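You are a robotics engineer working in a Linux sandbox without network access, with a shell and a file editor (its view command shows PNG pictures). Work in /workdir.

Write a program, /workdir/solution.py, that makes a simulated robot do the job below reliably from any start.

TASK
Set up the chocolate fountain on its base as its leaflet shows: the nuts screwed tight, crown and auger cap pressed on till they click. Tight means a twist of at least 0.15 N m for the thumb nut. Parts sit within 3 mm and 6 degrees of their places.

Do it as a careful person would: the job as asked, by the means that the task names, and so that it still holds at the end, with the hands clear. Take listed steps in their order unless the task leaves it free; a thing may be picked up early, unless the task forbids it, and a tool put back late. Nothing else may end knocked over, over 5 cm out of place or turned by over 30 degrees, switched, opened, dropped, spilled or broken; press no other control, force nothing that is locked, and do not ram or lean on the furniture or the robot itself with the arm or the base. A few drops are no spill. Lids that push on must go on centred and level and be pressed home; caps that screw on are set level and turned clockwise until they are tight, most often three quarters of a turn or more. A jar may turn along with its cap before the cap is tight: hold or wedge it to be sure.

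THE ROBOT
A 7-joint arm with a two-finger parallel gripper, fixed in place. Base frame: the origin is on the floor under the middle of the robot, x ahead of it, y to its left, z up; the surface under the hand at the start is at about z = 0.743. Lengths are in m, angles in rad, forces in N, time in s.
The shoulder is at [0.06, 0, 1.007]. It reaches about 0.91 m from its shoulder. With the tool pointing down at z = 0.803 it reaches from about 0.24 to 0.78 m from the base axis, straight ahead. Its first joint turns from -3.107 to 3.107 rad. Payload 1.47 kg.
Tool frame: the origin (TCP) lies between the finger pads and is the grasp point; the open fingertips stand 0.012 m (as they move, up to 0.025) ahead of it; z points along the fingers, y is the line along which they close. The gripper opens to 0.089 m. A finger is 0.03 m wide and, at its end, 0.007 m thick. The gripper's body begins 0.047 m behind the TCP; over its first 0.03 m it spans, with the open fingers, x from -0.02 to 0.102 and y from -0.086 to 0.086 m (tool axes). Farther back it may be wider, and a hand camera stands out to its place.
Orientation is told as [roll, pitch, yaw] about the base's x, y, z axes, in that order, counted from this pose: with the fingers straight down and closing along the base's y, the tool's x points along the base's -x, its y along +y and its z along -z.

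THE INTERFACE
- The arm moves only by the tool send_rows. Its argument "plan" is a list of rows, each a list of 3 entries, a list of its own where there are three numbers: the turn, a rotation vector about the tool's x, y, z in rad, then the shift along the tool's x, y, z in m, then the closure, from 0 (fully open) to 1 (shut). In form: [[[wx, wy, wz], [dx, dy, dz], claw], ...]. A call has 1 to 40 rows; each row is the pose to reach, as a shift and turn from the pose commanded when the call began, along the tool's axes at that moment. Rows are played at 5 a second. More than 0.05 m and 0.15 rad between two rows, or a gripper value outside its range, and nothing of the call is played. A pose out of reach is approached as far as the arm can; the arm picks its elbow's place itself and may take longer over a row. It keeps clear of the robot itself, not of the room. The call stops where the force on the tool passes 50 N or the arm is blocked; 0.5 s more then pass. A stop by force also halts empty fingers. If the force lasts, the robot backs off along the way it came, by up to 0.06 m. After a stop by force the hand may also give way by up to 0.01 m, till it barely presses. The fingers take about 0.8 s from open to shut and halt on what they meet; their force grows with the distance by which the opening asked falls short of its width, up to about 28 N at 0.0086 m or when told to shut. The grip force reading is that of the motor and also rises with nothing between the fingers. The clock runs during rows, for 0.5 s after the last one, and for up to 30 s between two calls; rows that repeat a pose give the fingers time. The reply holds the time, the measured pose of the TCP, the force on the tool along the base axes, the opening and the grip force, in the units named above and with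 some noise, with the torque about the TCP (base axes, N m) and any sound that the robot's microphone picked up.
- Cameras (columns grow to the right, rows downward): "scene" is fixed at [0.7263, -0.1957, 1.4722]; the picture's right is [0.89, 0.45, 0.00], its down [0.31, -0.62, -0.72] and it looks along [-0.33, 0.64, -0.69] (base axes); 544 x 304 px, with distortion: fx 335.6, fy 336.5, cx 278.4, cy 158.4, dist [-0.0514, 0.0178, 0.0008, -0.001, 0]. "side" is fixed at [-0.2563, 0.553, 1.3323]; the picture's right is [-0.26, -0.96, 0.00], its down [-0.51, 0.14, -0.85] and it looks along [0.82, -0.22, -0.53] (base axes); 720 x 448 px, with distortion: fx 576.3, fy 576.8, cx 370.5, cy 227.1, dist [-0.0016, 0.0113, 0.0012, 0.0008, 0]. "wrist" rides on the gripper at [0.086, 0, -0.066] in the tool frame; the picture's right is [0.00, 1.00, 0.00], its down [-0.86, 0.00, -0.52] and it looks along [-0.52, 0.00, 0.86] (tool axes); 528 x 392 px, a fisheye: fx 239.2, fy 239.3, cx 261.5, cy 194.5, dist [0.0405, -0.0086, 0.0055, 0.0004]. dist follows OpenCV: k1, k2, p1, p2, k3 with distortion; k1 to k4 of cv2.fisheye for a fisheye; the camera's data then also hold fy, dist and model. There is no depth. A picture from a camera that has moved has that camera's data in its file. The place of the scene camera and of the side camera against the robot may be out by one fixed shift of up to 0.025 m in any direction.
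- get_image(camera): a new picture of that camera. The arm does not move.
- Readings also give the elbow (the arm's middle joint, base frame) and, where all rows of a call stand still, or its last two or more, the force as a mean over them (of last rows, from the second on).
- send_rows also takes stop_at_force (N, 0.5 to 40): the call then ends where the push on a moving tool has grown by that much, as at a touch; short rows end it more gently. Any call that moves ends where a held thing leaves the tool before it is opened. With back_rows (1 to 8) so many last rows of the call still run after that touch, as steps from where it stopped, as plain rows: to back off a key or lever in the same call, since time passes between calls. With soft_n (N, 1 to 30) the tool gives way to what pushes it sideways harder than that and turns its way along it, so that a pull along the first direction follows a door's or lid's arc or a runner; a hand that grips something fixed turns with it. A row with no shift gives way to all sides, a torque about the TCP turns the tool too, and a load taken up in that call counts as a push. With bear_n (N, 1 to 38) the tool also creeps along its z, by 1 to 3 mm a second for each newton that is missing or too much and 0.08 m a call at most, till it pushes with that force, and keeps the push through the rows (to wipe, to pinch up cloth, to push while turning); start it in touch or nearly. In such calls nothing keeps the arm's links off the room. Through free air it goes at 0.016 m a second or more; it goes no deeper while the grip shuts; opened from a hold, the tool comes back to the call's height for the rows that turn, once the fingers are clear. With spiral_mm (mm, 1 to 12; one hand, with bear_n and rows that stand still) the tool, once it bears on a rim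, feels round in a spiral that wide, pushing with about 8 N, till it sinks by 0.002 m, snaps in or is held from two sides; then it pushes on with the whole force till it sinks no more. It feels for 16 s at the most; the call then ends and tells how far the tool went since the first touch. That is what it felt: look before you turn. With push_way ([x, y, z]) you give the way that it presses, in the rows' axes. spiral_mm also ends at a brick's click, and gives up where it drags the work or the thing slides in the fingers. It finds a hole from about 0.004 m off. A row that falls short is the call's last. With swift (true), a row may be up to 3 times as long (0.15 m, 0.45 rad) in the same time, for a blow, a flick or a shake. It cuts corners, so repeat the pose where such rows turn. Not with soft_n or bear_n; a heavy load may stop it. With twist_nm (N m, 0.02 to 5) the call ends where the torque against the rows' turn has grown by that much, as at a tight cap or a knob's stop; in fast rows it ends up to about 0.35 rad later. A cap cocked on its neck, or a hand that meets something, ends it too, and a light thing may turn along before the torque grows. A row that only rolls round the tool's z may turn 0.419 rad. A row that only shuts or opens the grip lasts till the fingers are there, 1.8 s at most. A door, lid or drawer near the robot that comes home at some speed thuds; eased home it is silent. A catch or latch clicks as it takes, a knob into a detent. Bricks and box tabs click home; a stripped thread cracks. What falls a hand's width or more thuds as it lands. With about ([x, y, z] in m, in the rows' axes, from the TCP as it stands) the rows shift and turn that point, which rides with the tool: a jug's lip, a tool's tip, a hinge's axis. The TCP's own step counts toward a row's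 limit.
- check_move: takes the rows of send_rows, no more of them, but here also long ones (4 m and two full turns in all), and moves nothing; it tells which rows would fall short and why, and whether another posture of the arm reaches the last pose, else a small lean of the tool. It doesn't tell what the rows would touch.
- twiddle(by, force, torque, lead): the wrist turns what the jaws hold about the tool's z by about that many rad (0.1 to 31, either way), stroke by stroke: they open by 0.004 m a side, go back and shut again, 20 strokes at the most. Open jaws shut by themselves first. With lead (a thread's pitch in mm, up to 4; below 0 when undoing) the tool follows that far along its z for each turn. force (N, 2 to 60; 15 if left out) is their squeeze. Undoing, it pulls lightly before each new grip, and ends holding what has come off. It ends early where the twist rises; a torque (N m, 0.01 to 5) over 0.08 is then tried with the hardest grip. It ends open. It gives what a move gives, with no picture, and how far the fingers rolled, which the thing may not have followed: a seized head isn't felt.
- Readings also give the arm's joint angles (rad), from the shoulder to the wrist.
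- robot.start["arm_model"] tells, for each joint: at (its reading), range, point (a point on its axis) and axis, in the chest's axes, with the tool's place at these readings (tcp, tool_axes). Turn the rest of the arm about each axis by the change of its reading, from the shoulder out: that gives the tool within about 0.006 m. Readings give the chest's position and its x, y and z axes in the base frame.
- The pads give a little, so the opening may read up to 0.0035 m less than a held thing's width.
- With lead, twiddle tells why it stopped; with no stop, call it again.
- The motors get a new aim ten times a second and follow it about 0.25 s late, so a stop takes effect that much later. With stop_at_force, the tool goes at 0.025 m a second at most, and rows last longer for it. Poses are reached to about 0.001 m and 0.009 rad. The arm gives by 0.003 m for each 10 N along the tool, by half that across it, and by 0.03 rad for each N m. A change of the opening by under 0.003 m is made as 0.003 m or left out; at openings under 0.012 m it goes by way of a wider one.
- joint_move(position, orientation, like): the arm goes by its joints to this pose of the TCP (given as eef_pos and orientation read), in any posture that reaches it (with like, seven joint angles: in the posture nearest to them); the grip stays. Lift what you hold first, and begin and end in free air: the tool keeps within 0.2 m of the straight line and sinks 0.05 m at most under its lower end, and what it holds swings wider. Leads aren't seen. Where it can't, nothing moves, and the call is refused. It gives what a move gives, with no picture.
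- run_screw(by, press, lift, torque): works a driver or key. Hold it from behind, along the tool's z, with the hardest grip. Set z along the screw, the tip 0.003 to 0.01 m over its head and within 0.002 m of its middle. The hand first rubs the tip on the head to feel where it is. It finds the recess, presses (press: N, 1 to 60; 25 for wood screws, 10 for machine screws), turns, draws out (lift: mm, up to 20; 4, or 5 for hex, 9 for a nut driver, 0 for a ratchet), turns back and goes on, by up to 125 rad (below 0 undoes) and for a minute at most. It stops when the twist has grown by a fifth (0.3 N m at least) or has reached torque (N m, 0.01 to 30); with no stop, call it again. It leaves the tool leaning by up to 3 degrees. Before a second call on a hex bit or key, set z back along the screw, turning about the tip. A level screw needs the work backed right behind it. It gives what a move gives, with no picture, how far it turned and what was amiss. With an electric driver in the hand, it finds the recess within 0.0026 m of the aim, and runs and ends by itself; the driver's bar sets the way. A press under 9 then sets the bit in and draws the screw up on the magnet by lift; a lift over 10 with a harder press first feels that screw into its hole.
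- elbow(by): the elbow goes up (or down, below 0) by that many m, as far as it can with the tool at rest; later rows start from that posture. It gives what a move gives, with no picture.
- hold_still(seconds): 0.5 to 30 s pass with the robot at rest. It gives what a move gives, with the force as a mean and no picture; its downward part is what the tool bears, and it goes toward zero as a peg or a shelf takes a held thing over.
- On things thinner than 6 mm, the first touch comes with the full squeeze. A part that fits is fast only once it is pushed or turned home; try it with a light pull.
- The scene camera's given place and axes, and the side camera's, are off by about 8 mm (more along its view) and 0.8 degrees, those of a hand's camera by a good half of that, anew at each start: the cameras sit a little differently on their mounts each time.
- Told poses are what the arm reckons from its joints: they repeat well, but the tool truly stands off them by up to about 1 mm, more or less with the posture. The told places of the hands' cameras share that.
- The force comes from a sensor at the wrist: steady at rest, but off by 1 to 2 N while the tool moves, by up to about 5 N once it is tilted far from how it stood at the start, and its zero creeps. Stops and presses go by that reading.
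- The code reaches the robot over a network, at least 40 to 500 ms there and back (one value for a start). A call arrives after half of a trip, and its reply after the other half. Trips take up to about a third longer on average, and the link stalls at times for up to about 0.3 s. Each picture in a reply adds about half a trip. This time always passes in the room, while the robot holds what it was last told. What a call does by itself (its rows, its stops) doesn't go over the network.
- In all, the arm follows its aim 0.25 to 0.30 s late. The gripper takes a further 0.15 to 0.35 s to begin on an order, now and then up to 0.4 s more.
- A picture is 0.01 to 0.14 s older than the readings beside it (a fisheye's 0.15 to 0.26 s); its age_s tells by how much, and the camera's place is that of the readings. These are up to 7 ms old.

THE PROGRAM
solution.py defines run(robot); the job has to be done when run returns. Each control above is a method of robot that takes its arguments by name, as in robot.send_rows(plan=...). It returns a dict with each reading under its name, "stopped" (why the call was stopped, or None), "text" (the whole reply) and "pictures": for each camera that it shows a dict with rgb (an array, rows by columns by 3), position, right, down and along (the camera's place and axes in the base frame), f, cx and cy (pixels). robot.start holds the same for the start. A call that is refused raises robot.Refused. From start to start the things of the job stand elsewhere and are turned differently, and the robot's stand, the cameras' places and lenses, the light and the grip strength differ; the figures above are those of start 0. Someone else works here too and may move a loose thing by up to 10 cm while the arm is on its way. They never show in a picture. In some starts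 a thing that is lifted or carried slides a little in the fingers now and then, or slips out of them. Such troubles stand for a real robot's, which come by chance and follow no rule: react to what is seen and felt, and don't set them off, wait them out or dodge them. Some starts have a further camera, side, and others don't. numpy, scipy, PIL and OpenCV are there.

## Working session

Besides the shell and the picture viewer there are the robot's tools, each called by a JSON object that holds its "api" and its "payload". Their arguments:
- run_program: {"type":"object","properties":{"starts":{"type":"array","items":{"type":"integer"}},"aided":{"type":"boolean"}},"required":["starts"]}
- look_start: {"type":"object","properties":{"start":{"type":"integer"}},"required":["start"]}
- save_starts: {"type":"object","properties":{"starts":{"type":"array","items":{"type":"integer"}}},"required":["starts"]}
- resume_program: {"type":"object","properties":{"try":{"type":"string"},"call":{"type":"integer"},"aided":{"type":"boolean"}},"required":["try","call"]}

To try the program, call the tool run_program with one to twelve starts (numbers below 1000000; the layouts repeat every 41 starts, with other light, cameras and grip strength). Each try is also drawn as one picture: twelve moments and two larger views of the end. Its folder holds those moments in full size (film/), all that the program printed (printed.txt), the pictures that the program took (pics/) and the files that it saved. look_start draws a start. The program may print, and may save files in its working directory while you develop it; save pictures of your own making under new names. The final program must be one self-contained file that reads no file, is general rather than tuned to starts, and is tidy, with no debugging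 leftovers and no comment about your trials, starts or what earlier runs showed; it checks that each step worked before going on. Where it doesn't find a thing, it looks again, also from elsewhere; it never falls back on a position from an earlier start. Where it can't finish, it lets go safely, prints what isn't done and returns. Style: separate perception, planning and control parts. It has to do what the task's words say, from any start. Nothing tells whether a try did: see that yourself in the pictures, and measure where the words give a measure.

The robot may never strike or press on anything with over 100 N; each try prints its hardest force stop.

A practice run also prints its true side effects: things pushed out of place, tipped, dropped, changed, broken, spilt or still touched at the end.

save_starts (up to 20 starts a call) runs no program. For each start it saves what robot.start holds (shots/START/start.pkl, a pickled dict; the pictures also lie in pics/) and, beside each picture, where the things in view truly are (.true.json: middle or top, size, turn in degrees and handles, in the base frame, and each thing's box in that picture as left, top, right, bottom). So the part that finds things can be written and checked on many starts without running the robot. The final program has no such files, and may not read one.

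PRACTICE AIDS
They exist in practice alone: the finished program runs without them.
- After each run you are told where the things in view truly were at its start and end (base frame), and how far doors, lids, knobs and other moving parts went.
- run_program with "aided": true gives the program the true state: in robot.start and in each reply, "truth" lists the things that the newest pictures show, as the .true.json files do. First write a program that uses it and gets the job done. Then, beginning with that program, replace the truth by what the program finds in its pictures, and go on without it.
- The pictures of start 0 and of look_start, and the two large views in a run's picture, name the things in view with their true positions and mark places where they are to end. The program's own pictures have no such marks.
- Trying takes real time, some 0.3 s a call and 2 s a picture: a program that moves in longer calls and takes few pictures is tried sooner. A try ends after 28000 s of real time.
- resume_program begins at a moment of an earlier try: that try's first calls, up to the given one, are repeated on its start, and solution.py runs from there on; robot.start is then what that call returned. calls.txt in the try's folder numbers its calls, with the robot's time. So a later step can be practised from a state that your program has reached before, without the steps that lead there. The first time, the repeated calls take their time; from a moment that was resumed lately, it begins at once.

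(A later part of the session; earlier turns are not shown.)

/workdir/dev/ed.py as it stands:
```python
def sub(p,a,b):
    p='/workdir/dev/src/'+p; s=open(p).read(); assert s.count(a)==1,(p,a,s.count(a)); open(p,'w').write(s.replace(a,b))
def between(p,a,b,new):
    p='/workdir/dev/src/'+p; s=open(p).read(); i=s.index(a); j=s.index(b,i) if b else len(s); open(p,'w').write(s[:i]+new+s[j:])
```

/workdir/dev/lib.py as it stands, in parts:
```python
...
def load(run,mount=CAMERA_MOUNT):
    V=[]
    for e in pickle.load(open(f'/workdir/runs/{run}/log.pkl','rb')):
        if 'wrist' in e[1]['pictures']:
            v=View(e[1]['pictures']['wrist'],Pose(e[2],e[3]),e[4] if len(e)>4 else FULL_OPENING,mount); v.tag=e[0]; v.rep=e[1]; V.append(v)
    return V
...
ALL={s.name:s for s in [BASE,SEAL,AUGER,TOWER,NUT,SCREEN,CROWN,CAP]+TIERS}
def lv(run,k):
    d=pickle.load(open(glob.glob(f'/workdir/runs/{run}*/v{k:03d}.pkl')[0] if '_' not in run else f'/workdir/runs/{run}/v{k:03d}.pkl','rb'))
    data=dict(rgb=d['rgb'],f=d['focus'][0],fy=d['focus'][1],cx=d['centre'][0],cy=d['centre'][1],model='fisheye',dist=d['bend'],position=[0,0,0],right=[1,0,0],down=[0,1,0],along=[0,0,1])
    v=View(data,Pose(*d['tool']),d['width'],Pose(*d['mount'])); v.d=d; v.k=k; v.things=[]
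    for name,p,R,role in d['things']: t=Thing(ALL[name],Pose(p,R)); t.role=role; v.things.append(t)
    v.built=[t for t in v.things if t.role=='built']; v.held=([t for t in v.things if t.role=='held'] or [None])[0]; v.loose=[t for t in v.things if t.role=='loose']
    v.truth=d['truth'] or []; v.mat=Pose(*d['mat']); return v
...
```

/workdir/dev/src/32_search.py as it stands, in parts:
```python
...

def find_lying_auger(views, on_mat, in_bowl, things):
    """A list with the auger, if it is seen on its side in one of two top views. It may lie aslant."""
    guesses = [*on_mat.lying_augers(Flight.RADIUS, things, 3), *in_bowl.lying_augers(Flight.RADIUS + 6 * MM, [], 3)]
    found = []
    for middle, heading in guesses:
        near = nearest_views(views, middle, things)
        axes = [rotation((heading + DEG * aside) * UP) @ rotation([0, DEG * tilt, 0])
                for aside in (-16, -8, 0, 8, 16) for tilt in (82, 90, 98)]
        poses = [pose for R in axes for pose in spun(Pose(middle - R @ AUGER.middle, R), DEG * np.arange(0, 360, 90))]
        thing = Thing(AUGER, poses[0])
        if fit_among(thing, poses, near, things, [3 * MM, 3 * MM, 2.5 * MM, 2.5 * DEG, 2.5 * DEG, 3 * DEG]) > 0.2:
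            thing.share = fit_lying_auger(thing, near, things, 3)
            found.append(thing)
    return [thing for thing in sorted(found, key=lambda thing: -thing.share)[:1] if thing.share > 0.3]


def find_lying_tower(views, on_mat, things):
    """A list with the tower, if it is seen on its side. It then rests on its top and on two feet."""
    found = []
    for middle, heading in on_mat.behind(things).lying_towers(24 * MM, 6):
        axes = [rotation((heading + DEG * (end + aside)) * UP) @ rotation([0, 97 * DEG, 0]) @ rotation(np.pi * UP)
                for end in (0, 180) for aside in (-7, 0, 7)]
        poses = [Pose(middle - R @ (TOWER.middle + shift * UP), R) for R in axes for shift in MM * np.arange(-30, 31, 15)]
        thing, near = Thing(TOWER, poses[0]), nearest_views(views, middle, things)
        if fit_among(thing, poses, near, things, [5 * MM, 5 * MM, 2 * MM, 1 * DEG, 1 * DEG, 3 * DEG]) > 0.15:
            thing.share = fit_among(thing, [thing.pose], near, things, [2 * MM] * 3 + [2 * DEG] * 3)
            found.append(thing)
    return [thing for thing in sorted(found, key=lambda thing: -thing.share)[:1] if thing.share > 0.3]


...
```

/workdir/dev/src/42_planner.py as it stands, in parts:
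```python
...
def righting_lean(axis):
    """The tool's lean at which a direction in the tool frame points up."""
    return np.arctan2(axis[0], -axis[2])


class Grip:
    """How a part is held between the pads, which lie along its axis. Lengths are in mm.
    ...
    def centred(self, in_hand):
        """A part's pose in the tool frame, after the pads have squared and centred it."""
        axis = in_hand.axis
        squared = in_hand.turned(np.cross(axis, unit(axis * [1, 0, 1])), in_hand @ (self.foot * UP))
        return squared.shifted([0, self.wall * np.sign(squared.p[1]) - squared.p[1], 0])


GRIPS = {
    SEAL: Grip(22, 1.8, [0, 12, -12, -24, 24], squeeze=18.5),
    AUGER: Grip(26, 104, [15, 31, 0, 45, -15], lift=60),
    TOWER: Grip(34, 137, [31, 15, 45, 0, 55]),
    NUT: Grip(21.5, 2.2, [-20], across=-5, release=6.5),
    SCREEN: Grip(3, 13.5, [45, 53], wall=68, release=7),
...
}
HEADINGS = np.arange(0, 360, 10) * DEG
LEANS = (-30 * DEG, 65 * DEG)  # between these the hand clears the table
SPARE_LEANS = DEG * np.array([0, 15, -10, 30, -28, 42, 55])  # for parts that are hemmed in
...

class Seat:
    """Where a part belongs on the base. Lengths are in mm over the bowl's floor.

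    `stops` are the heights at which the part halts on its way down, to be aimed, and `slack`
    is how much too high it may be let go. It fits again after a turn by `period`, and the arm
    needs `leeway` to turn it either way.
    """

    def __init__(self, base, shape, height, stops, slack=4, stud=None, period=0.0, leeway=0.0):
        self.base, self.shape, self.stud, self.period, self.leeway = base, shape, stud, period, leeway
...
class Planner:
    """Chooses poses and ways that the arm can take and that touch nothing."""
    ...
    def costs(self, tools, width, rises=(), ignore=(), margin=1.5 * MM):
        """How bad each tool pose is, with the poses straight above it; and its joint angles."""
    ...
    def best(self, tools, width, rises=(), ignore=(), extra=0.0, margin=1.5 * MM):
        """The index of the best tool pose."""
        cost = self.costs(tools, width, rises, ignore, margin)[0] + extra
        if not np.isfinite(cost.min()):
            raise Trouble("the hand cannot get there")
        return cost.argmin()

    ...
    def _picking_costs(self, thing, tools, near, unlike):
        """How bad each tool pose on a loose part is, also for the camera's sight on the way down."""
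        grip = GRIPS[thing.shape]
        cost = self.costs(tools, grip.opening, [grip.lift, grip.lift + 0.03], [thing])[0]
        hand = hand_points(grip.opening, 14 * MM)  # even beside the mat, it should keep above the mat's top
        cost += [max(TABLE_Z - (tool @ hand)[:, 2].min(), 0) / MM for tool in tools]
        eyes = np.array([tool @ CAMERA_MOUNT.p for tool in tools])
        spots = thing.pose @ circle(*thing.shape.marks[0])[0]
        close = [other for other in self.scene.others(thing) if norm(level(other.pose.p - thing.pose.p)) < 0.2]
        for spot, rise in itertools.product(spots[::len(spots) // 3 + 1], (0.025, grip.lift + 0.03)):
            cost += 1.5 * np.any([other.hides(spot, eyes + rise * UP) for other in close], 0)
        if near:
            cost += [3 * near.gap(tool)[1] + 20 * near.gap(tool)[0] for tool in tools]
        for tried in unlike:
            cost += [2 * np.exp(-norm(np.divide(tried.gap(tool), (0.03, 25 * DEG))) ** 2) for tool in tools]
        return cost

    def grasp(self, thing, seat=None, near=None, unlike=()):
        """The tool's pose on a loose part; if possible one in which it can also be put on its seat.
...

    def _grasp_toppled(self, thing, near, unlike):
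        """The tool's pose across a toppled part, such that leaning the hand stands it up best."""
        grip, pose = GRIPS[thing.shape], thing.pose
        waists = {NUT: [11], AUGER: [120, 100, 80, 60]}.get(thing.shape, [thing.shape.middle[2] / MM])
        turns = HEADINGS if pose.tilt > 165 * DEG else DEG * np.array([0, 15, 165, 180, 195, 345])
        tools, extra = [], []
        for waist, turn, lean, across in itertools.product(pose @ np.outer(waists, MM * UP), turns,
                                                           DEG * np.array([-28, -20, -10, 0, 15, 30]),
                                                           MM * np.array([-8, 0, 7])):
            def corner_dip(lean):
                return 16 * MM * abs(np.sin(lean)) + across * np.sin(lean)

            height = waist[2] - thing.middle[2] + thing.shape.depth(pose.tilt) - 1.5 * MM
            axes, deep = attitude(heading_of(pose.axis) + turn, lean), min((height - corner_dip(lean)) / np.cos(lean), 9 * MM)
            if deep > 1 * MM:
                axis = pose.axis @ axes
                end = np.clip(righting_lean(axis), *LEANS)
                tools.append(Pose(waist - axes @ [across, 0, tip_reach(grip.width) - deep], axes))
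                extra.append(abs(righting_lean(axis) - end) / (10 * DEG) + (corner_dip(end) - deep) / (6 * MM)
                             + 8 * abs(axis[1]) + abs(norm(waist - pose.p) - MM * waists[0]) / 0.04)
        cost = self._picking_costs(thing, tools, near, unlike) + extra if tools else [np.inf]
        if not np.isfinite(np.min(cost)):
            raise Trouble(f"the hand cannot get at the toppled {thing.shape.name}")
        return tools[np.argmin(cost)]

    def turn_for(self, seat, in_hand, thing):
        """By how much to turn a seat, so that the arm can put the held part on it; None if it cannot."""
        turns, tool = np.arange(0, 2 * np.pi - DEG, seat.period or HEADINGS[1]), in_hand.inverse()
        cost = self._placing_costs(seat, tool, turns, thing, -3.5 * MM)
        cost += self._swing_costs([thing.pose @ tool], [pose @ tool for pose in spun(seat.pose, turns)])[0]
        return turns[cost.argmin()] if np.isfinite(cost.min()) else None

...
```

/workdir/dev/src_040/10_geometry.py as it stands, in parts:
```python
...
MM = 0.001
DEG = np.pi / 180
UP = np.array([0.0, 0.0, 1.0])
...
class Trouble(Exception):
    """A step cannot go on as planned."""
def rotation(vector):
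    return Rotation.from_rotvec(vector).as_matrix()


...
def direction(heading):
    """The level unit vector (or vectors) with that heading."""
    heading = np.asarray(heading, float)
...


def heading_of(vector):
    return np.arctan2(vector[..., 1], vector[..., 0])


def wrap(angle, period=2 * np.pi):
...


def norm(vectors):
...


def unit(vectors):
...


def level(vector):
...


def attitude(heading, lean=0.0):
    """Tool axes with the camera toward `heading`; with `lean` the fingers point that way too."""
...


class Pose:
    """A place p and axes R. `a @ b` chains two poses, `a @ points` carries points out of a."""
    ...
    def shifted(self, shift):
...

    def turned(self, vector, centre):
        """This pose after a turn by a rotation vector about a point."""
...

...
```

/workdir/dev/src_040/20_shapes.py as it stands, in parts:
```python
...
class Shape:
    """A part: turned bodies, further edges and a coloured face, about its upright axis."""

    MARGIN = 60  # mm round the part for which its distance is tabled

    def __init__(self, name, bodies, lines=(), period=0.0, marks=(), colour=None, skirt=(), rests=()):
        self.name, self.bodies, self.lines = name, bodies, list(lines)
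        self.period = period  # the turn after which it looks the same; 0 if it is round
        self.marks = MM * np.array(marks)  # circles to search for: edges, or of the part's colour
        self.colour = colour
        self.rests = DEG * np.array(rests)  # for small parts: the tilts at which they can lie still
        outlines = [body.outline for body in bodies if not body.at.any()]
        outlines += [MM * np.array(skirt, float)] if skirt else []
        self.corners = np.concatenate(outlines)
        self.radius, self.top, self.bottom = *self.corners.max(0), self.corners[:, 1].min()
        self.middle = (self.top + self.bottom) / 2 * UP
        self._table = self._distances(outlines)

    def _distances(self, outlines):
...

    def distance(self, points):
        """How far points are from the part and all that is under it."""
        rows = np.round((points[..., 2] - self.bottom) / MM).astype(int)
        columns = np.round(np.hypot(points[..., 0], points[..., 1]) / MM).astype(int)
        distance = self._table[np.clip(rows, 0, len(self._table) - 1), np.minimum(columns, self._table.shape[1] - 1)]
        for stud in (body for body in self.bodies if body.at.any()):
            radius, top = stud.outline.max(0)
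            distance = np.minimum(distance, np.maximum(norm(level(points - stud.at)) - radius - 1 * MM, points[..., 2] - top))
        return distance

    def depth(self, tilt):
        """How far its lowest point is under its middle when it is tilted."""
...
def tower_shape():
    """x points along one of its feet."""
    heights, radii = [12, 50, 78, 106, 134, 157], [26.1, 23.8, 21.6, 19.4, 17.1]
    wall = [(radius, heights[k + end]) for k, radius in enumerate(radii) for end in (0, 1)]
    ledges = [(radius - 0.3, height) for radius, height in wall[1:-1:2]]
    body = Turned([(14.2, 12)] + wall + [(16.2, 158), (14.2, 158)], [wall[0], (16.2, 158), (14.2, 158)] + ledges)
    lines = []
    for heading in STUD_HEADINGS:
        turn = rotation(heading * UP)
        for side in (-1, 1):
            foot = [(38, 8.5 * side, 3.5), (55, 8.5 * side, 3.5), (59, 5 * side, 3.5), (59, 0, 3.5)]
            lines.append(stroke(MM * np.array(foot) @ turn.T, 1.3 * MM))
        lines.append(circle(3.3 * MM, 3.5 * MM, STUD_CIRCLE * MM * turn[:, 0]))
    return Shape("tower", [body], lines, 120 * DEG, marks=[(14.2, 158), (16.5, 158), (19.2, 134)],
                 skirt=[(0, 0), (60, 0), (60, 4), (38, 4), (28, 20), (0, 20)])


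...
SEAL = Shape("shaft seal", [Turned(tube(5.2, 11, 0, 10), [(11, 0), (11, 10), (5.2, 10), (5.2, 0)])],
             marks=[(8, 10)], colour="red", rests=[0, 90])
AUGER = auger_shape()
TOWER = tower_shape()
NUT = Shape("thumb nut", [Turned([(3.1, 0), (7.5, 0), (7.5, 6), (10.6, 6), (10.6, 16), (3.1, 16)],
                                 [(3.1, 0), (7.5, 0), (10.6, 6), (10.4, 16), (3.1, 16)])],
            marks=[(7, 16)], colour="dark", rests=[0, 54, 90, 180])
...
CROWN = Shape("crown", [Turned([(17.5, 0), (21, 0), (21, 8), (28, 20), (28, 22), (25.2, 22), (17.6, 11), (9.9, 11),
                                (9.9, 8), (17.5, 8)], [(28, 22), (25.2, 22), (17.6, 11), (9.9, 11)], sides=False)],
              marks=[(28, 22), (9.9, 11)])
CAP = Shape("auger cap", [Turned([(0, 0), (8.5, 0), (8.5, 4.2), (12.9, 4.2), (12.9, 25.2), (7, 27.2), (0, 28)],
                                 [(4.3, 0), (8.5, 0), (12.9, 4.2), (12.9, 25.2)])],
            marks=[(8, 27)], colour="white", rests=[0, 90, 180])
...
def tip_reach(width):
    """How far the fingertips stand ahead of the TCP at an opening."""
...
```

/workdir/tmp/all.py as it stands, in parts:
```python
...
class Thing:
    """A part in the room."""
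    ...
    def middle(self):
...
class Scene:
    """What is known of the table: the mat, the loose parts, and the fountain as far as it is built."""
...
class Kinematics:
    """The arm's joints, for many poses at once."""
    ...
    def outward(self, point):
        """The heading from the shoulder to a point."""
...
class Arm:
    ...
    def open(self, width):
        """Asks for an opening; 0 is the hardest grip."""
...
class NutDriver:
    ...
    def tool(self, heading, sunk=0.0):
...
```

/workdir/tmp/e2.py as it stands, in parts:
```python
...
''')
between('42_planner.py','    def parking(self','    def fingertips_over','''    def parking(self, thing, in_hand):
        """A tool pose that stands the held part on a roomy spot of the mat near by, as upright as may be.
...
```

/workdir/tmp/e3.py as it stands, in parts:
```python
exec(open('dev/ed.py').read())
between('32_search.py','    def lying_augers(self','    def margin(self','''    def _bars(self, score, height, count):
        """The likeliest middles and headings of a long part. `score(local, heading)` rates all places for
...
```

```bash
cd /workdir && cat > tmp/e4.py <<'EOF'
exec(open('dev/ed.py').read())
sub('32_search.py','''[2 * MM] * 3 + [2 * DEG] * 3)
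            found.append(thing)
    return [thing for thing in sorted(found, key=lambda thing: -thing.share)[:1] if thing.share > 0.3]''','''[2 * MM] * 3 + [2 * DEG] * 3)
            found.append(thing)
    return best_of(found, 0.28)''')
sub('32_search.py','''    return [thing for thing in sorted(found, key=lambda thing: -thing.share)[:1] if thing.share > 0.3]''','''    return best_of(found, 0.3)''')
sub('32_search.py','''def find_lying_auger(''','''def best_of(things, least):
    """A list with the thing that fits best, if it fits well enough."""
    return [thing for thing in sorted(things, key=lambda thing: -thing.share)[:1] if thing.share > least]


def find_lying_auger(''')
# feet
sub('20_shapes.py','''        outlines += [MM * np.array(skirt, float)] if skirt else []
        self.corners''','''        self._table_between_feet = None
        bare, outlines = outlines, outlines + [MM * np.array(feet, float)] * bool(feet)
        self.corners''')
sub('20_shapes.py','''        self._table_between_feet = None
''','')
sub('20_shapes.py','''        self._table = self._distances(outlines)
''','''        self._tables = [self._distances(bare)] + [self._distances(outlines)] * bool(feet)
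''')
sub('20_shapes.py','skirt=(), rests=()','feet=(), rests=()')
sub('20_shapes.py','''skirt=[(0, 0), (60, 0)''','''feet=[(0, 0), (60, 0)''')
sub('20_shapes.py','''        distance = self._table[np.clip(rows, 0, len(self._table) - 1), np.minimum(columns, self._table.shape[1] - 1)]
''','''        bare, *with_feet = self._tables
        cells = np.clip(rows, 0, len(bare) - 1), np.minimum(columns, bare.shape[1] - 1)
        distance = bare[cells]
        for table in with_feet:
            beside = columns * MM * np.abs(np.sin(wrap(heading_of(points), self.period))) - self.FOOT_WIDTH / 2
            distance = np.minimum(distance, np.maximum(table[cells], beside))
''')
sub('20_shapes.py','''    MARGIN = 60  # mm round the part for which its distance is tabled
''','''    MARGIN = 60  # mm round the part for which its distance is tabled
    FOOT_WIDTH = 20 * MM
''')
sub('20_shapes.py','''"""A part: turned bodies, further edges and a coloured face, about its upright axis."""''','''"""A part: turned bodies, further edges, the outline of any feet and a coloured face, about its upright axis."""''')
# grips
sub('42_planner.py','''        axis = in_hand.axis
        squared = in_hand.turned(np.cross(axis, unit(axis * [1, 0, 1])), in_hand @ (self.foot * UP))
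        return squared.shifted([0, self.wall * np.sign(squared.p[1]) - squared.p[1], 0])
''','''        axis, pinch = in_hand.axis, in_hand @ (self.foot * UP)
        square = unit(axis * ([0, 1, 0] if abs(axis[1]) > 0.7 else [1, 0, 1]))
        return in_hand.turned(np.cross(axis, square), pinch).shifted([0, self.wall * np.sign(pinch[1]) - pinch[1], 0])
''')
sub('42_planner.py','''HEADINGS = np.arange(0, 360, 10) * DEG
''','''END_GRIPS = {SEAL: Grip(10, 5, [], squeeze=6), NUT: Grip(16.5, 8, []), CAP: Grip(28, 14, [])}  # on their two faces
LYING_TOWER_GRIP = Grip(49, 70, [])  # near its centre of weight, so that it does not swing
HEADINGS = np.arange(0, 360, 10) * DEG
''')
sub('42_planner.py','''class Seat:
''','''def grip_on(thing, tool=None):
    """How a part is held as it lies; with a tool pose, by the hand in that pose."""
    if tool and abs(thing.pose.axis @ tool.R[:, 1]) > 0.7:
        return END_GRIPS[thing.shape]
    return LYING_TOWER_GRIP if thing.shape is TOWER and thing.toppled else GRIPS[thing.shape]


class Seat:
''')
sub('42_planner.py','''        grip = GRIPS[thing.shape]
        cost = self.costs(tools, grip.opening''','''        grip = grip_on(thing)
        cost = self.costs(tools, grip.opening''')
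between('42_planner.py','    def _grasp_toppled(','    def turn_for(','''    def _grasp_toppled(self, thing, near, unlike):
        """The tool's pose across a toppled part, such that leaning the hand stands it up best.

        Where there is no room for that, a small part is taken by its faces, to be put down elsewhere.
        """
        grip, pose = grip_on(thing), thing.pose
        waists = {NUT: [11], AUGER: [120, 100, 80, 60], TOWER: [70], CROWN: [19]}.get(thing.shape, [thing.shape.middle[2] / MM])
        turns = DEG * np.add.outer(np.arange(0, 360, 90 if thing.shape in END_GRIPS else 180), [-15, 0, 15]).ravel()
        tools, extra = [], []
        for waist, turn, lean, across, spare in itertools.product(
                pose @ np.outer(waists, MM * UP), HEADINGS if pose.tilt > 165 * DEG else turns,
                DEG * np.array([-28, -20, -10, 0, 15, 30]), MM * np.array([-8, 0, 7]), MM * np.array([2, 6])):
            def corner_dip(lean):
                return 16 * MM * abs(np.sin(lean)) + across * np.sin(lean)

            height = waist[2] - thing.middle[2] + thing.shape.depth(pose.tilt) - spare
            axes, deep = attitude(heading_of(pose.axis) + turn, lean), min((height - corner_dip(lean)) / np.cos(lean), 9 * MM)
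            if deep > 1 * MM:
                axis = pose.axis @ axes
                end = np.clip(righting_lean(axis), *LEANS)
                tools.append(Pose(waist - axes @ [across, 0, tip_reach(grip.width) - deep], axes))
                unrighted = abs(righting_lean(axis) - end) / (10 * DEG) + (corner_dip(end) - deep) / (6 * MM)
                extra.append((unrighted + 8 * abs(axis[1]) if abs(axis[1]) < 0.7 else 40 - 20 * abs(axis[1]) - deep / (3 * MM))
                             + abs(norm(waist - pose.p) - MM * waists[0]) / 0.04)
        cost = self._picking_costs(thing, tools, near, unlike) + extra if tools else [np.inf]
        if not np.isfinite(np.min(cost)):
            raise Trouble(f"the hand cannot get at the toppled {thing.shape.name}")
        return tools[np.argmin(cost)]

''')
EOF
python3 tmp/e4.py; grep -n "def wrap" -A2 dev/src/10_geometry.py; grep -n "def unit" -A2 dev/src/10_geometry.py; grep -n "def heading_of" -A2 dev/src/10_geometry.py
cat > tmp/bf.py <<'EOF'
exec(open('/workdir/tmp/sv.py').read())
s0=pickle.load(open('shots/0/start.pkl','rb')); K=Kinematics(s0); rng=np.random.default_rng(1)
shape=ALL[sys.argv[1]]; tab={}
for run,k in (('041_start290',60),('041_start297',40),('041_start325',20),('041_start310',40)):
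    v=lv(run,k); sc=Scene(); sc.mat=v.mat; sc.loose=[]; b=v.built[0]; P=Planner(K,sc)
    sc.built=[b] if shape is SEAL else [b,Thing(TOWER,b.pose)]
    out=K.outward(b.pose.p); print(run,'r %.3f'%norm(level(b.pose.p-K.shoulder)))
    for tilt in shape.rests:
        row=''
        for r in (44,58):
            for a in np.arange(0,360,30):
                for _ in range(20):
                    ang=out+(a+rng.uniform(-15,15))*DEG; R=rotation(tilt*direction(rng.uniform(0,6.3))); mid=b.pose.p+r*MM*direction(ang)+shape.depth(tilt)*UP
                    th=Thing(shape,Pose(mid-R@shape.middle,R))
                    if all(o.distance(mid+4*MM*UP)>9*MM for o in sc.built): break
                else: row+='.'; continue
                sc.loose=[th]
                try: T=P.grasp(th); row+='E' if abs(th.pose.axis@T.R[:,1])>.7 else 'o'
                except Trouble: row+='X'
            row+=' '
        print('  t%3d'%(tilt/DEG),row,flush=True)
EOF
(timeout 560 python3 tmp/bf.py "shaft seal" > tmp/o1.txt 2>&1 & timeout 560 python3 tmp/bf.py "thumb nut" > tmp/o2.txt 2>&1; wait); cat tmp/o1.txt tmp/o2.txt
```

```text
33:def wrap(angle, period=2 * np.pi):
34-    return (angle + period / 2) % period - period / 2
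35-
41:def unit(vectors):
42-    return vectors / (norm(vectors)[..., None] + 1e-12)
43-
29:def heading_of(vector):
30-    return np.arctan2(vector[..., 1], vector[..., 0])
31-
041_start290 r 0.535
  t  0 ............ ............ 
  t 90 ooooEooooEoo oooooooooEoE 
041_start297 r 0.670
  t  0 ............ ............ 
  t 90 oooooooEoooo oEEXXEXXEoEo 
041_start325 r 0.558
  t  0 ............ ............ 
  t 90 oooEoooooooo EooEoEoXXXoo 
041_start310 r 0.634
  t  0 ............ ............ 
  t 90 oo.Eoooooooo EEoXEooEEooo 
041_start290 r 0.535
  t  0 X.ooX.ooX.oo XXXXXXXXXXXX 
  t 54 XXXXXXXEXXXE XXXEXEXEXoXX 
  t 90 XXXXXXXEXXXo XEoXXXEXXoXX 
  t180 X.XXX.XXX.XX XXXXXXXXXXXX 
041_start297 r 0.670
  t  0 XXX.ooo.ooX. XXX.XXX.XXX. 
  t 54 XXXXoEXXEoXX XXXXXXXoXEXX 
  t 90 XXXXXXXXXoX. XXXXXXXXXXXX 
  t180 XXX.XXX.XXX. XXX.XXX.XXX. 
041_start325 r 0.558
  t  0 .Xoo.Xoo.Xoo .XXX.XXX.XXX 
  t 54 XXoXXXXX.ooX XEoXXXoEEooE 
  t 90 XXXE.XXXXXEX XEEEEXXXXXXX 
  t180 .XXX.XXX.XXX .XXX.XXX.XXX 
041_start310 r 0.634
  t  0 XX.ooX.XoX.X XX.XXX.XXX.X 
  t 54 XX.XoXXXXXXX XXoXXoEXEXXX 
  t 90 XXXEEE.XEXXX XXXXXXXoXXXX 
  t180 XX.XXX.XXX.X XX.XXX.XXX.X 
```

```bash
cd /workdir && wc dev/src/*.py && cat dev/src/60_worker.py
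```

```text
    16     91    600 dev/src/00_head.py
   114    400   3283 dev/src/10_geometry.py
   247   1771  12837 dev/src/20_shapes.py
    80    409   3476 dev/src/30_views.py
   244   1435  11567 dev/src/31_fit.py
   344   2346  17610 dev/src/32_search.py
    59    335   2626 dev/src/33_scene.py
    83    656   4467 dev/src/34_tracking.py
    82    478   4059 dev/src/41_kinematics.py
   478   3509  27336 dev/src/42_planner.py
   140    662   6187 dev/src/50_arm.py
   353   1811  16862 dev/src/60_worker.py
   398   1910  17555 dev/src/70_job.py
  2638  15813 128465 total
SURVEY_ROUNDS = [
    ([(-0.2, -0.09), (0, -0.09), (0.2, -0.09), (0.2, 0.1), (0, 0.1), (-0.2, 0.1)], 8 * DEG),
    ([(-0.3, 0), (-0.1, -0.15), (-0.1, 0.12), (0.1, 0.12), (0.1, -0.15), (0.3, 0)], 22 * DEG),
]
SEARCH = np.r_[np.zeros((1, 3)), 1.1 * MM * direction(DEG * np.array([0, 120, 240, 60, 180, 300])),
               2 * MM * direction(DEG * np.array([30, 150, 270, 90, 210, 330]))]


class Worker:
    """The robot's skills: to travel, look, pick up, put down and press, always checking by eye."""

    def __init__(self, robot):
        self.arm = Arm(robot)
        self.scene = Scene()
        self.planner = Planner(self.arm.kinematics, self.scene)
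        self.mount = CAMERA_MOUNT
        self.calibrated = False
        self.held = None
        self.in_hand = None  # the held part's pose in the tool frame
        self.grasps = []  # those tried since the last part was fitted
        self.surveys = 0  # those made since then; each next one looks from elsewhere
        self.sightings = 0  # how many views the fountain's turn rests on

    # -- moving

    def held_pose(self):
        return self.arm.pose @ self.in_hand

    def travel(self, goal, width=None):
        """Goes to a pose by a free way. Empty fingers take the given opening on the way."""
        arm = self.arm
        if not self.held and abs(arm.joints[2]) > 1.5:
            self.untangle()
        if width is not None:
            arm.claw = arm.claw_for(width)
        for _ in range(3):
            arm.raise_elbow()
            if self.held:
                self.held.pose = self.held_pose()
            poses = self.planner.route(arm.aim, arm.joints, goal, max(arm.width, width or 0), self.held)
            if arm.reach(goal, poses):
                return arm.raise_elbow()
            self.check_load()
            self.untangle()
        raise Trouble(f"the arm does not get there: {arm.stopped}")

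    def check_load(self):
        if self.held and (self.arm.dropped or self.arm.width < EMPTY):
            self.arm.dropped = False
            raise Trouble(f"the {self.held.shape.name} left the fingers")

    def untangle(self, turn=0.0):
        """Rises into free air and takes a plain posture there, turned aside if so asked."""
        arm = self.arm
        self.rise(max(0.02, TABLE_Z + 0.38 - arm.pose.p[2]))
        goal, joints = self.planner.resting_pose(arm.pose, turn)
        for elbow in (0, 0.7, -0.7):
            if arm.swing(goal, joints + [0, 0, elbow, 0, 0, 0, 0]):
                return

    def rise(self, height):
        self.arm.move(self.arm.aim.shifted(height * UP), 0.015)

    # -- looking

    def look(self):
        self.arm.rest()
        if self.held:
            self.held.pose = self.held_pose()
        view = View(self.arm.picture(), self.arm.pose, self.arm.width, self.mount)
        self.watch_tall_parts(view)
        return view

    def watch_tall_parts(self, view):
        """Notices if a tall loose part has been moved. Until the next survey it may stand anywhere."""
        scene = self.scene
        for thing in scene.loose:
            tall = thing.shape.top > 0.1 and norm(level(thing.pose.p - scene.base.pose.p)) > 0.02
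            if tall and not scene.stale and is_gone(thing, view, self.in_the_way(thing)):
                scene.beware_of([AUGER, TOWER])
                scene.stale = True

    def look_at(self, point, distance, slant, heading=None, ignore=()):
        self.travel(self.planner.viewpoint(point, distance, slant, heading, ignore), None if self.held else FULL_OPENING)
        return self.look()

    def look_round(self, point, distance, slant, turns, ignore=()):
        """Views of a point from several sides, as far as the hand gets there."""
        for turn in turns:
            try:
                yield self.look_at(point, distance, slant, self.arm.kinematics.outward(point) + turn, ignore)
            except Trouble:
                self.check_load()

    def in_the_way(self, *things):
        """All that may hide the given things."""
        return self.scene.others(*things) + ([self.held] if self.held and self.held not in things else [])

    def find_mat(self):
        """Finds the mat in the first pictures, else in further ones with the arm elsewhere."""
        pictures = list(self.arm.robot.start["pictures"].values())
        for turn in (0.0, 0.6, -1.2):
            if turn:
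                self.untangle(turn)
                pictures += [self.arm.picture(camera) for camera in ("scene", "wrist")]
            mat = find_mat([Picture(data) for data in pictures])
            if mat:
                away = mat.R[:, 1] @ (mat.p - self.arm.kinematics.shoulder) > 0
                return mat if away else mat @ upright([0, 0, 0], np.pi)
        raise Trouble("the mat with the parts is not in sight")

    def survey(self, wanted):
        """Finds the base and the wanted loose parts anew, with further views if some are missing or toppled."""
        scene, views = self.scene, []
        scene.mat, scene.loose, scene.stale = scene.mat or self.find_mat(), [], False
        scene.beware_of(wanted)
        aside = 0.04 * direction(2.4 * self.surveys) * bool(self.surveys)
        self.surveys += 1
        for spots, slant in SURVEY_ROUNDS:
            for spot in spots:
                with contextlib.suppress(Trouble):
                    views.append(self.look_at(scene.mat @ [*spot, 0] + aside, 0.32, slant))
            if len(views) < 2:
                continue
            if not self.calibrated:
                self.mount = calibrate(views, CAMERA_MOUNT, [4 * MM, 4 * MM, 10 * MM] + [0.012] * 3)[0]
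                scene.mat_colour = colour_of_mat(scene.mat, views)
            if not self.find_fountain(views):
                continue
            if not self.calibrated:
                self.mount = calibrate(views, self.mount, [1 * MM] * 3 + [0.007] * 3, [scene.base])[0]
                self.calibrated = True
            scene.loose = detect(wanted, views, scene.top_view(views), scene.built)
            if AUGER in scene.missing(wanted):
                scene.loose += find_lying_auger(views, scene.top_view(views, 0.06), scene.bowl_view(views), scene.things)
            fallen = [shape for shape in scene.missing(wanted) if shape in SMALL]
            scene.loose += detect(fallen, views, scene.bowl_view(views), scene.built[1:], [scene.base])
            if not scene.missing(wanted) and not any(thing.toppled for thing in scene.find(wanted[0])):
                break
        if not scene.built:
            raise Trouble("the base is not to be found")
        scene.beware_of(scene.missing(wanted))

    def find_fountain(self, views):
        """Looks for the base, with all that is on it, where it was and anywhere else."""
        scene, self.sightings = self.scene, 3
        found = detect([BASE], views, scene.top_view(views), [])
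        if not scene.built:
            scene.built = found
            return bool(found)
        before, results = scene.base.pose, []
        for place in [before.p] + [base.pose.p for base in found]:
            carry(scene.built, before.shifted(level(place - before.p)))
            share = fit_fountain(scene.built, nearest_views(views, place), self.in_the_way(*scene.built), 6 * MM, 55 * DEG)
            results.append((share, scene.base.pose))
        share, pose = max(results, key=lambda result: result[0])
        carry(scene.built, pose if share > 0.25 else before)
        return share > 0.25

    def refind_fountain(self):
        views = []
        for view in self.look_round(self.scene.base.pose.p, 0.33, 22 * DEG, DEG * np.array([-45, 45, 0, 90, -90]),
                                    self.scene.built):
            views.append(view)
            if len(views) > 1 and self.find_fountain(views):
                return
        raise Trouble("the base is not to be found")

    def check_fountain(self, views, ignore=()):
        """Fits the fountain to fresh views, so that it is known as the hand now stands.

        One view shows its turn only roughly, so that is taken as a mean.
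        """
        scene = self.scene
        before = scene.base.pose
        others = [thing for thing in self.in_the_way(*scene.built) if thing not in ignore]
        if fit_fountain(scene.built, views, others) < 0.2:
            carry(scene.built, before)
            return False
        self.sightings = min(self.sightings + 1, 6)
        turn = wrap(scene.base.pose.yaw - before.yaw) / self.sightings
        carry(scene.built, upright(scene.base.pose.p, before.yaw + turn))
        fit(scene.built, views, others, [1 * MM, 1 * MM, 0.3 * MM, 0, 0, 0], rounds=2, tries=200)
        return True

    def check_held(self):
        """Takes a picture and fits the held part in it."""
        view = self.look()
        self.check_load()
        if fit_held(self.held, view) < 0.2 or not GRIPS[self.held.shape].holds(self.arm.width):
            raise Trouble(f"the {self.held.shape.name} is not seen square between the fingers")
        self.in_hand = view.tool.inverse() @ self.held.pose
        return view

    # -- handling

    def come_down(self, tool, width):
        """Goes down to a pose among the tall loose parts by touch, since they may have been moved."""
        tops = [thing.pose.p[2] + thing.shape.top for thing in self.scene.loose if norm(thing.pose.p - tool.p) < 0.35]
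        drop = max(tops, default=0) + 0.025 - tool.p[2]
        if drop > 0.02 and np.isfinite(self.arm.kinematics.inverse([tool.shifted(drop * UP)])[1][0]):
            self.travel(tool.shifted(drop * UP), width)
            if self.arm.advance(-drop * UP, 5, 5 * MM):
                raise Trouble("the hand met something on its way down")

    def sight(self, thing, views, view):
        """Adds a view to those of a loose part, and makes sure that the part is still there."""
        scene = self.scene
        if scene.stale:
            raise Trouble("a tall part is no longer where it was")
        if view.shows(thing, scene.others(thing)):
            views.append(view)
            if not refit(thing, views, scene.others(thing), scene.mat_colour):
                raise Trouble(f"the {thing.shape.name} is no longer where it was")

    def approach(self, thing, seat):
        """Looks twice on the way down to a loose part; gives the tool's pose on it.

        A toppled part is first looked at from one end, to see which way round it lies.
        """
        grip, views = GRIPS[thing.shape], []
        if thing.toppled:
            turn = wrap(heading_of(thing.pose.axis) - self.arm.kinematics.outward(thing.middle), np.pi)
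            for view in self.look_round(thing.middle, 0.2, 45 * DEG, [turn], [thing]):
                self.sight(thing, views, view)
        tool = self.planner.grasp(thing, seat, unlike=self.grasps)
        self.grasps.append(tool)
        self.come_down(tool.shifted((grip.lift + 0.03) * UP), grip.opening)
        for height in (grip.lift + 0.03, 0.025):
            self.travel(tool.shifted(height * UP), grip.opening)
            self.sight(thing, views, self.look())
            tool = self.planner.grasp(thing, seat, near=tool)
        self.travel(tool.shifted(0.025 * UP))
        return tool

    def close_on(self, grip):
        """Shuts the fingers and tells whether they hold. On a soft part they take time to settle."""
        arm, unloaded = self.arm, self.arm.force
        arm.dropped = False
        if not arm.open(grip.squeeze) and not arm.dropped:
            return False
        if grip.squeeze:
            arm.rest(3.0)
        return norm(arm.force - unloaded) < 12 and grip.holds(arm.width)

    def pick(self, thing, seat):
        """Grips a loose part and lifts it a little."""
        arm, scene, grip = self.arm, self.scene, GRIPS[thing.shape]
        tool = self.approach(thing, seat)
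        if arm.advance(tool.p - arm.pose.p, step=5 * MM) and arm.pose.p[2] > tool.p[2] + 2 * MM:
            raise Trouble(f"the fingers met something on their way to the {thing.shape.name}")
        if not self.close_on(grip):
            arm.open(grip.opening)
            raise Trouble(f"the fingers did not close well on the {thing.shape.name}")
        scene.loose.remove(thing)
        self.held, self.in_hand = thing, grip.centred(arm.pose.inverse() @ thing.pose)
        arm.dropped = False
        if not arm.move(arm.aim.shifted(grip.lift * UP), 0.008):
            raise Trouble(f"the {thing.shape.name} did not come up: {arm.stopped}")
        self.check_held()

    def hover(self, pose):
        """Brings the held part to a pose close by."""
        if not self.arm.reach(pose @ self.in_hand.inverse()):
            raise Trouble(f"the {self.held.shape.name} cannot be held over its place")

    def aim_at(self, seat, height):
        """Sets the held part that high over its seat, as both are seen in one picture."""
        for _ in range(3):
            self.hover(seat.pose.shifted(height * UP))
            before, view = self.in_hand, self.check_held()
            if np.greater(before.gap(self.in_hand), (10 * MM, 10 * DEG)).any():
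                raise Trouble(f"the {self.held.shape.name} has slid in the fingers")
            in_sight = any(view.shows(thing, self.in_the_way(thing)) for thing in self.scene.built)
            if not self.check_fountain([view]) and in_sight:
                raise Trouble("the fountain is not seen where it was")
            distance, angle = self.held.pose.gap(seat.pose.shifted(height * UP))
            if distance < 1.5 * MM and angle < 2 * DEG:
                break
        self.hover(seat.pose.shifted(height * UP))

    def bring(self, seat):
        """Carries the held part over its seat and aims it at each stop on the way down."""
        self.travel(seat.pose.shifted(seat.heights[0] * UP) @ self.in_hand.inverse())
        for height in seat.heights:
            self.lower_to(seat, height)
            self.aim_at(seat, height)

    def height_over(self, seat):
        return self.held_pose().p[2] - seat.pose.p[2]

    def lower_to(self, seat, height, slack=2 * MM, turns=(0.0,)):
        """Lowers the held part. Where it catches too high, it tries other turns and places."""
        if self.height_over(seat) < height + 1 * MM:
            return
        for offset, turn in itertools.product(SEARCH, turns):
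            if offset.any() or turn:
                self.rise(3 * MM)
                self.hover((seat.pose @ upright(offset, turn)).shifted(self.height_over(seat) * UP))
            self.arm.advance((height - self.height_over(seat)) * UP)
            self.check_load()
            if self.height_over(seat) < height + slack:
                return seat.turn(turn)
        raise Trouble(f"the {self.held.shape.name} does not go down")

    def release(self, rise=0.03):
        """Lets go of the held part and draws the hand up."""
        thing = self.held
        thing.pose, self.held = self.held_pose(), None
        self.scene.loose.append(thing)
        self.arm.open(GRIPS[thing.shape].release)
        if rise:
            self.rise(rise)
        return thing

    def lift_clear(self):
        """Draws the held part up off the fountain."""
        pose, base = self.held_pose(), self.scene.base.pose
        on_axis = norm(level(pose.p - base.p)) < 0.02 and len(self.scene.built) > 1
        self.rise(max(base.p[2] + (PIN_TOP + 8 if on_axis else 35) * MM - pose.p[2], 0.01))

    def put_down(self):
        """Stands the held part on a free spot of the mat."""
        tool = self.planner.parking(self.held, self.in_hand)
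        self.travel(tool.shifted(0.02 * UP))
        self.arm.advance(-0.035 * UP, step=2 * MM)
        self.release(GRIPS[self.held.shape].lift)

    def press(self, point, limit, done, in_funnel=False):
        """Presses on a point from above with the fingertips."""
        self.travel(self.planner.fingertips_over(point, in_funnel), PRESS_OPENING)
        return self.arm.press(limit, done)

    def fingertip_height(self):
        tool = self.arm.pose
        return (tool @ [0, 0, tip_reach(self.arm.width)])[2] - 14 * MM * abs(tool.R[2, 0])

    def sits(self, thing, seat, least=0.25):
        """Looks whether a part sits on its seat, from where the hand is and then from elsewhere.

        `least` is the share of its outline that has to be found.
        """
        views, top = [], seat.pose @ (thing.shape.top * UP)
        further = self.look_round(top, 0.2, 55 * DEG, (-50 * DEG, 50 * DEG), [thing] if thing.shape is NUT else self.scene.things)
        for view in itertools.chain([self.look()], further):
            views.append(view)
            self.check_fountain([view], [thing])
            share = fit_seated(thing, seat.pose, views, self.in_the_way(thing), self.scene.mat_colour)
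            if share > least and seat.holds(thing):
                return True
        return False
```

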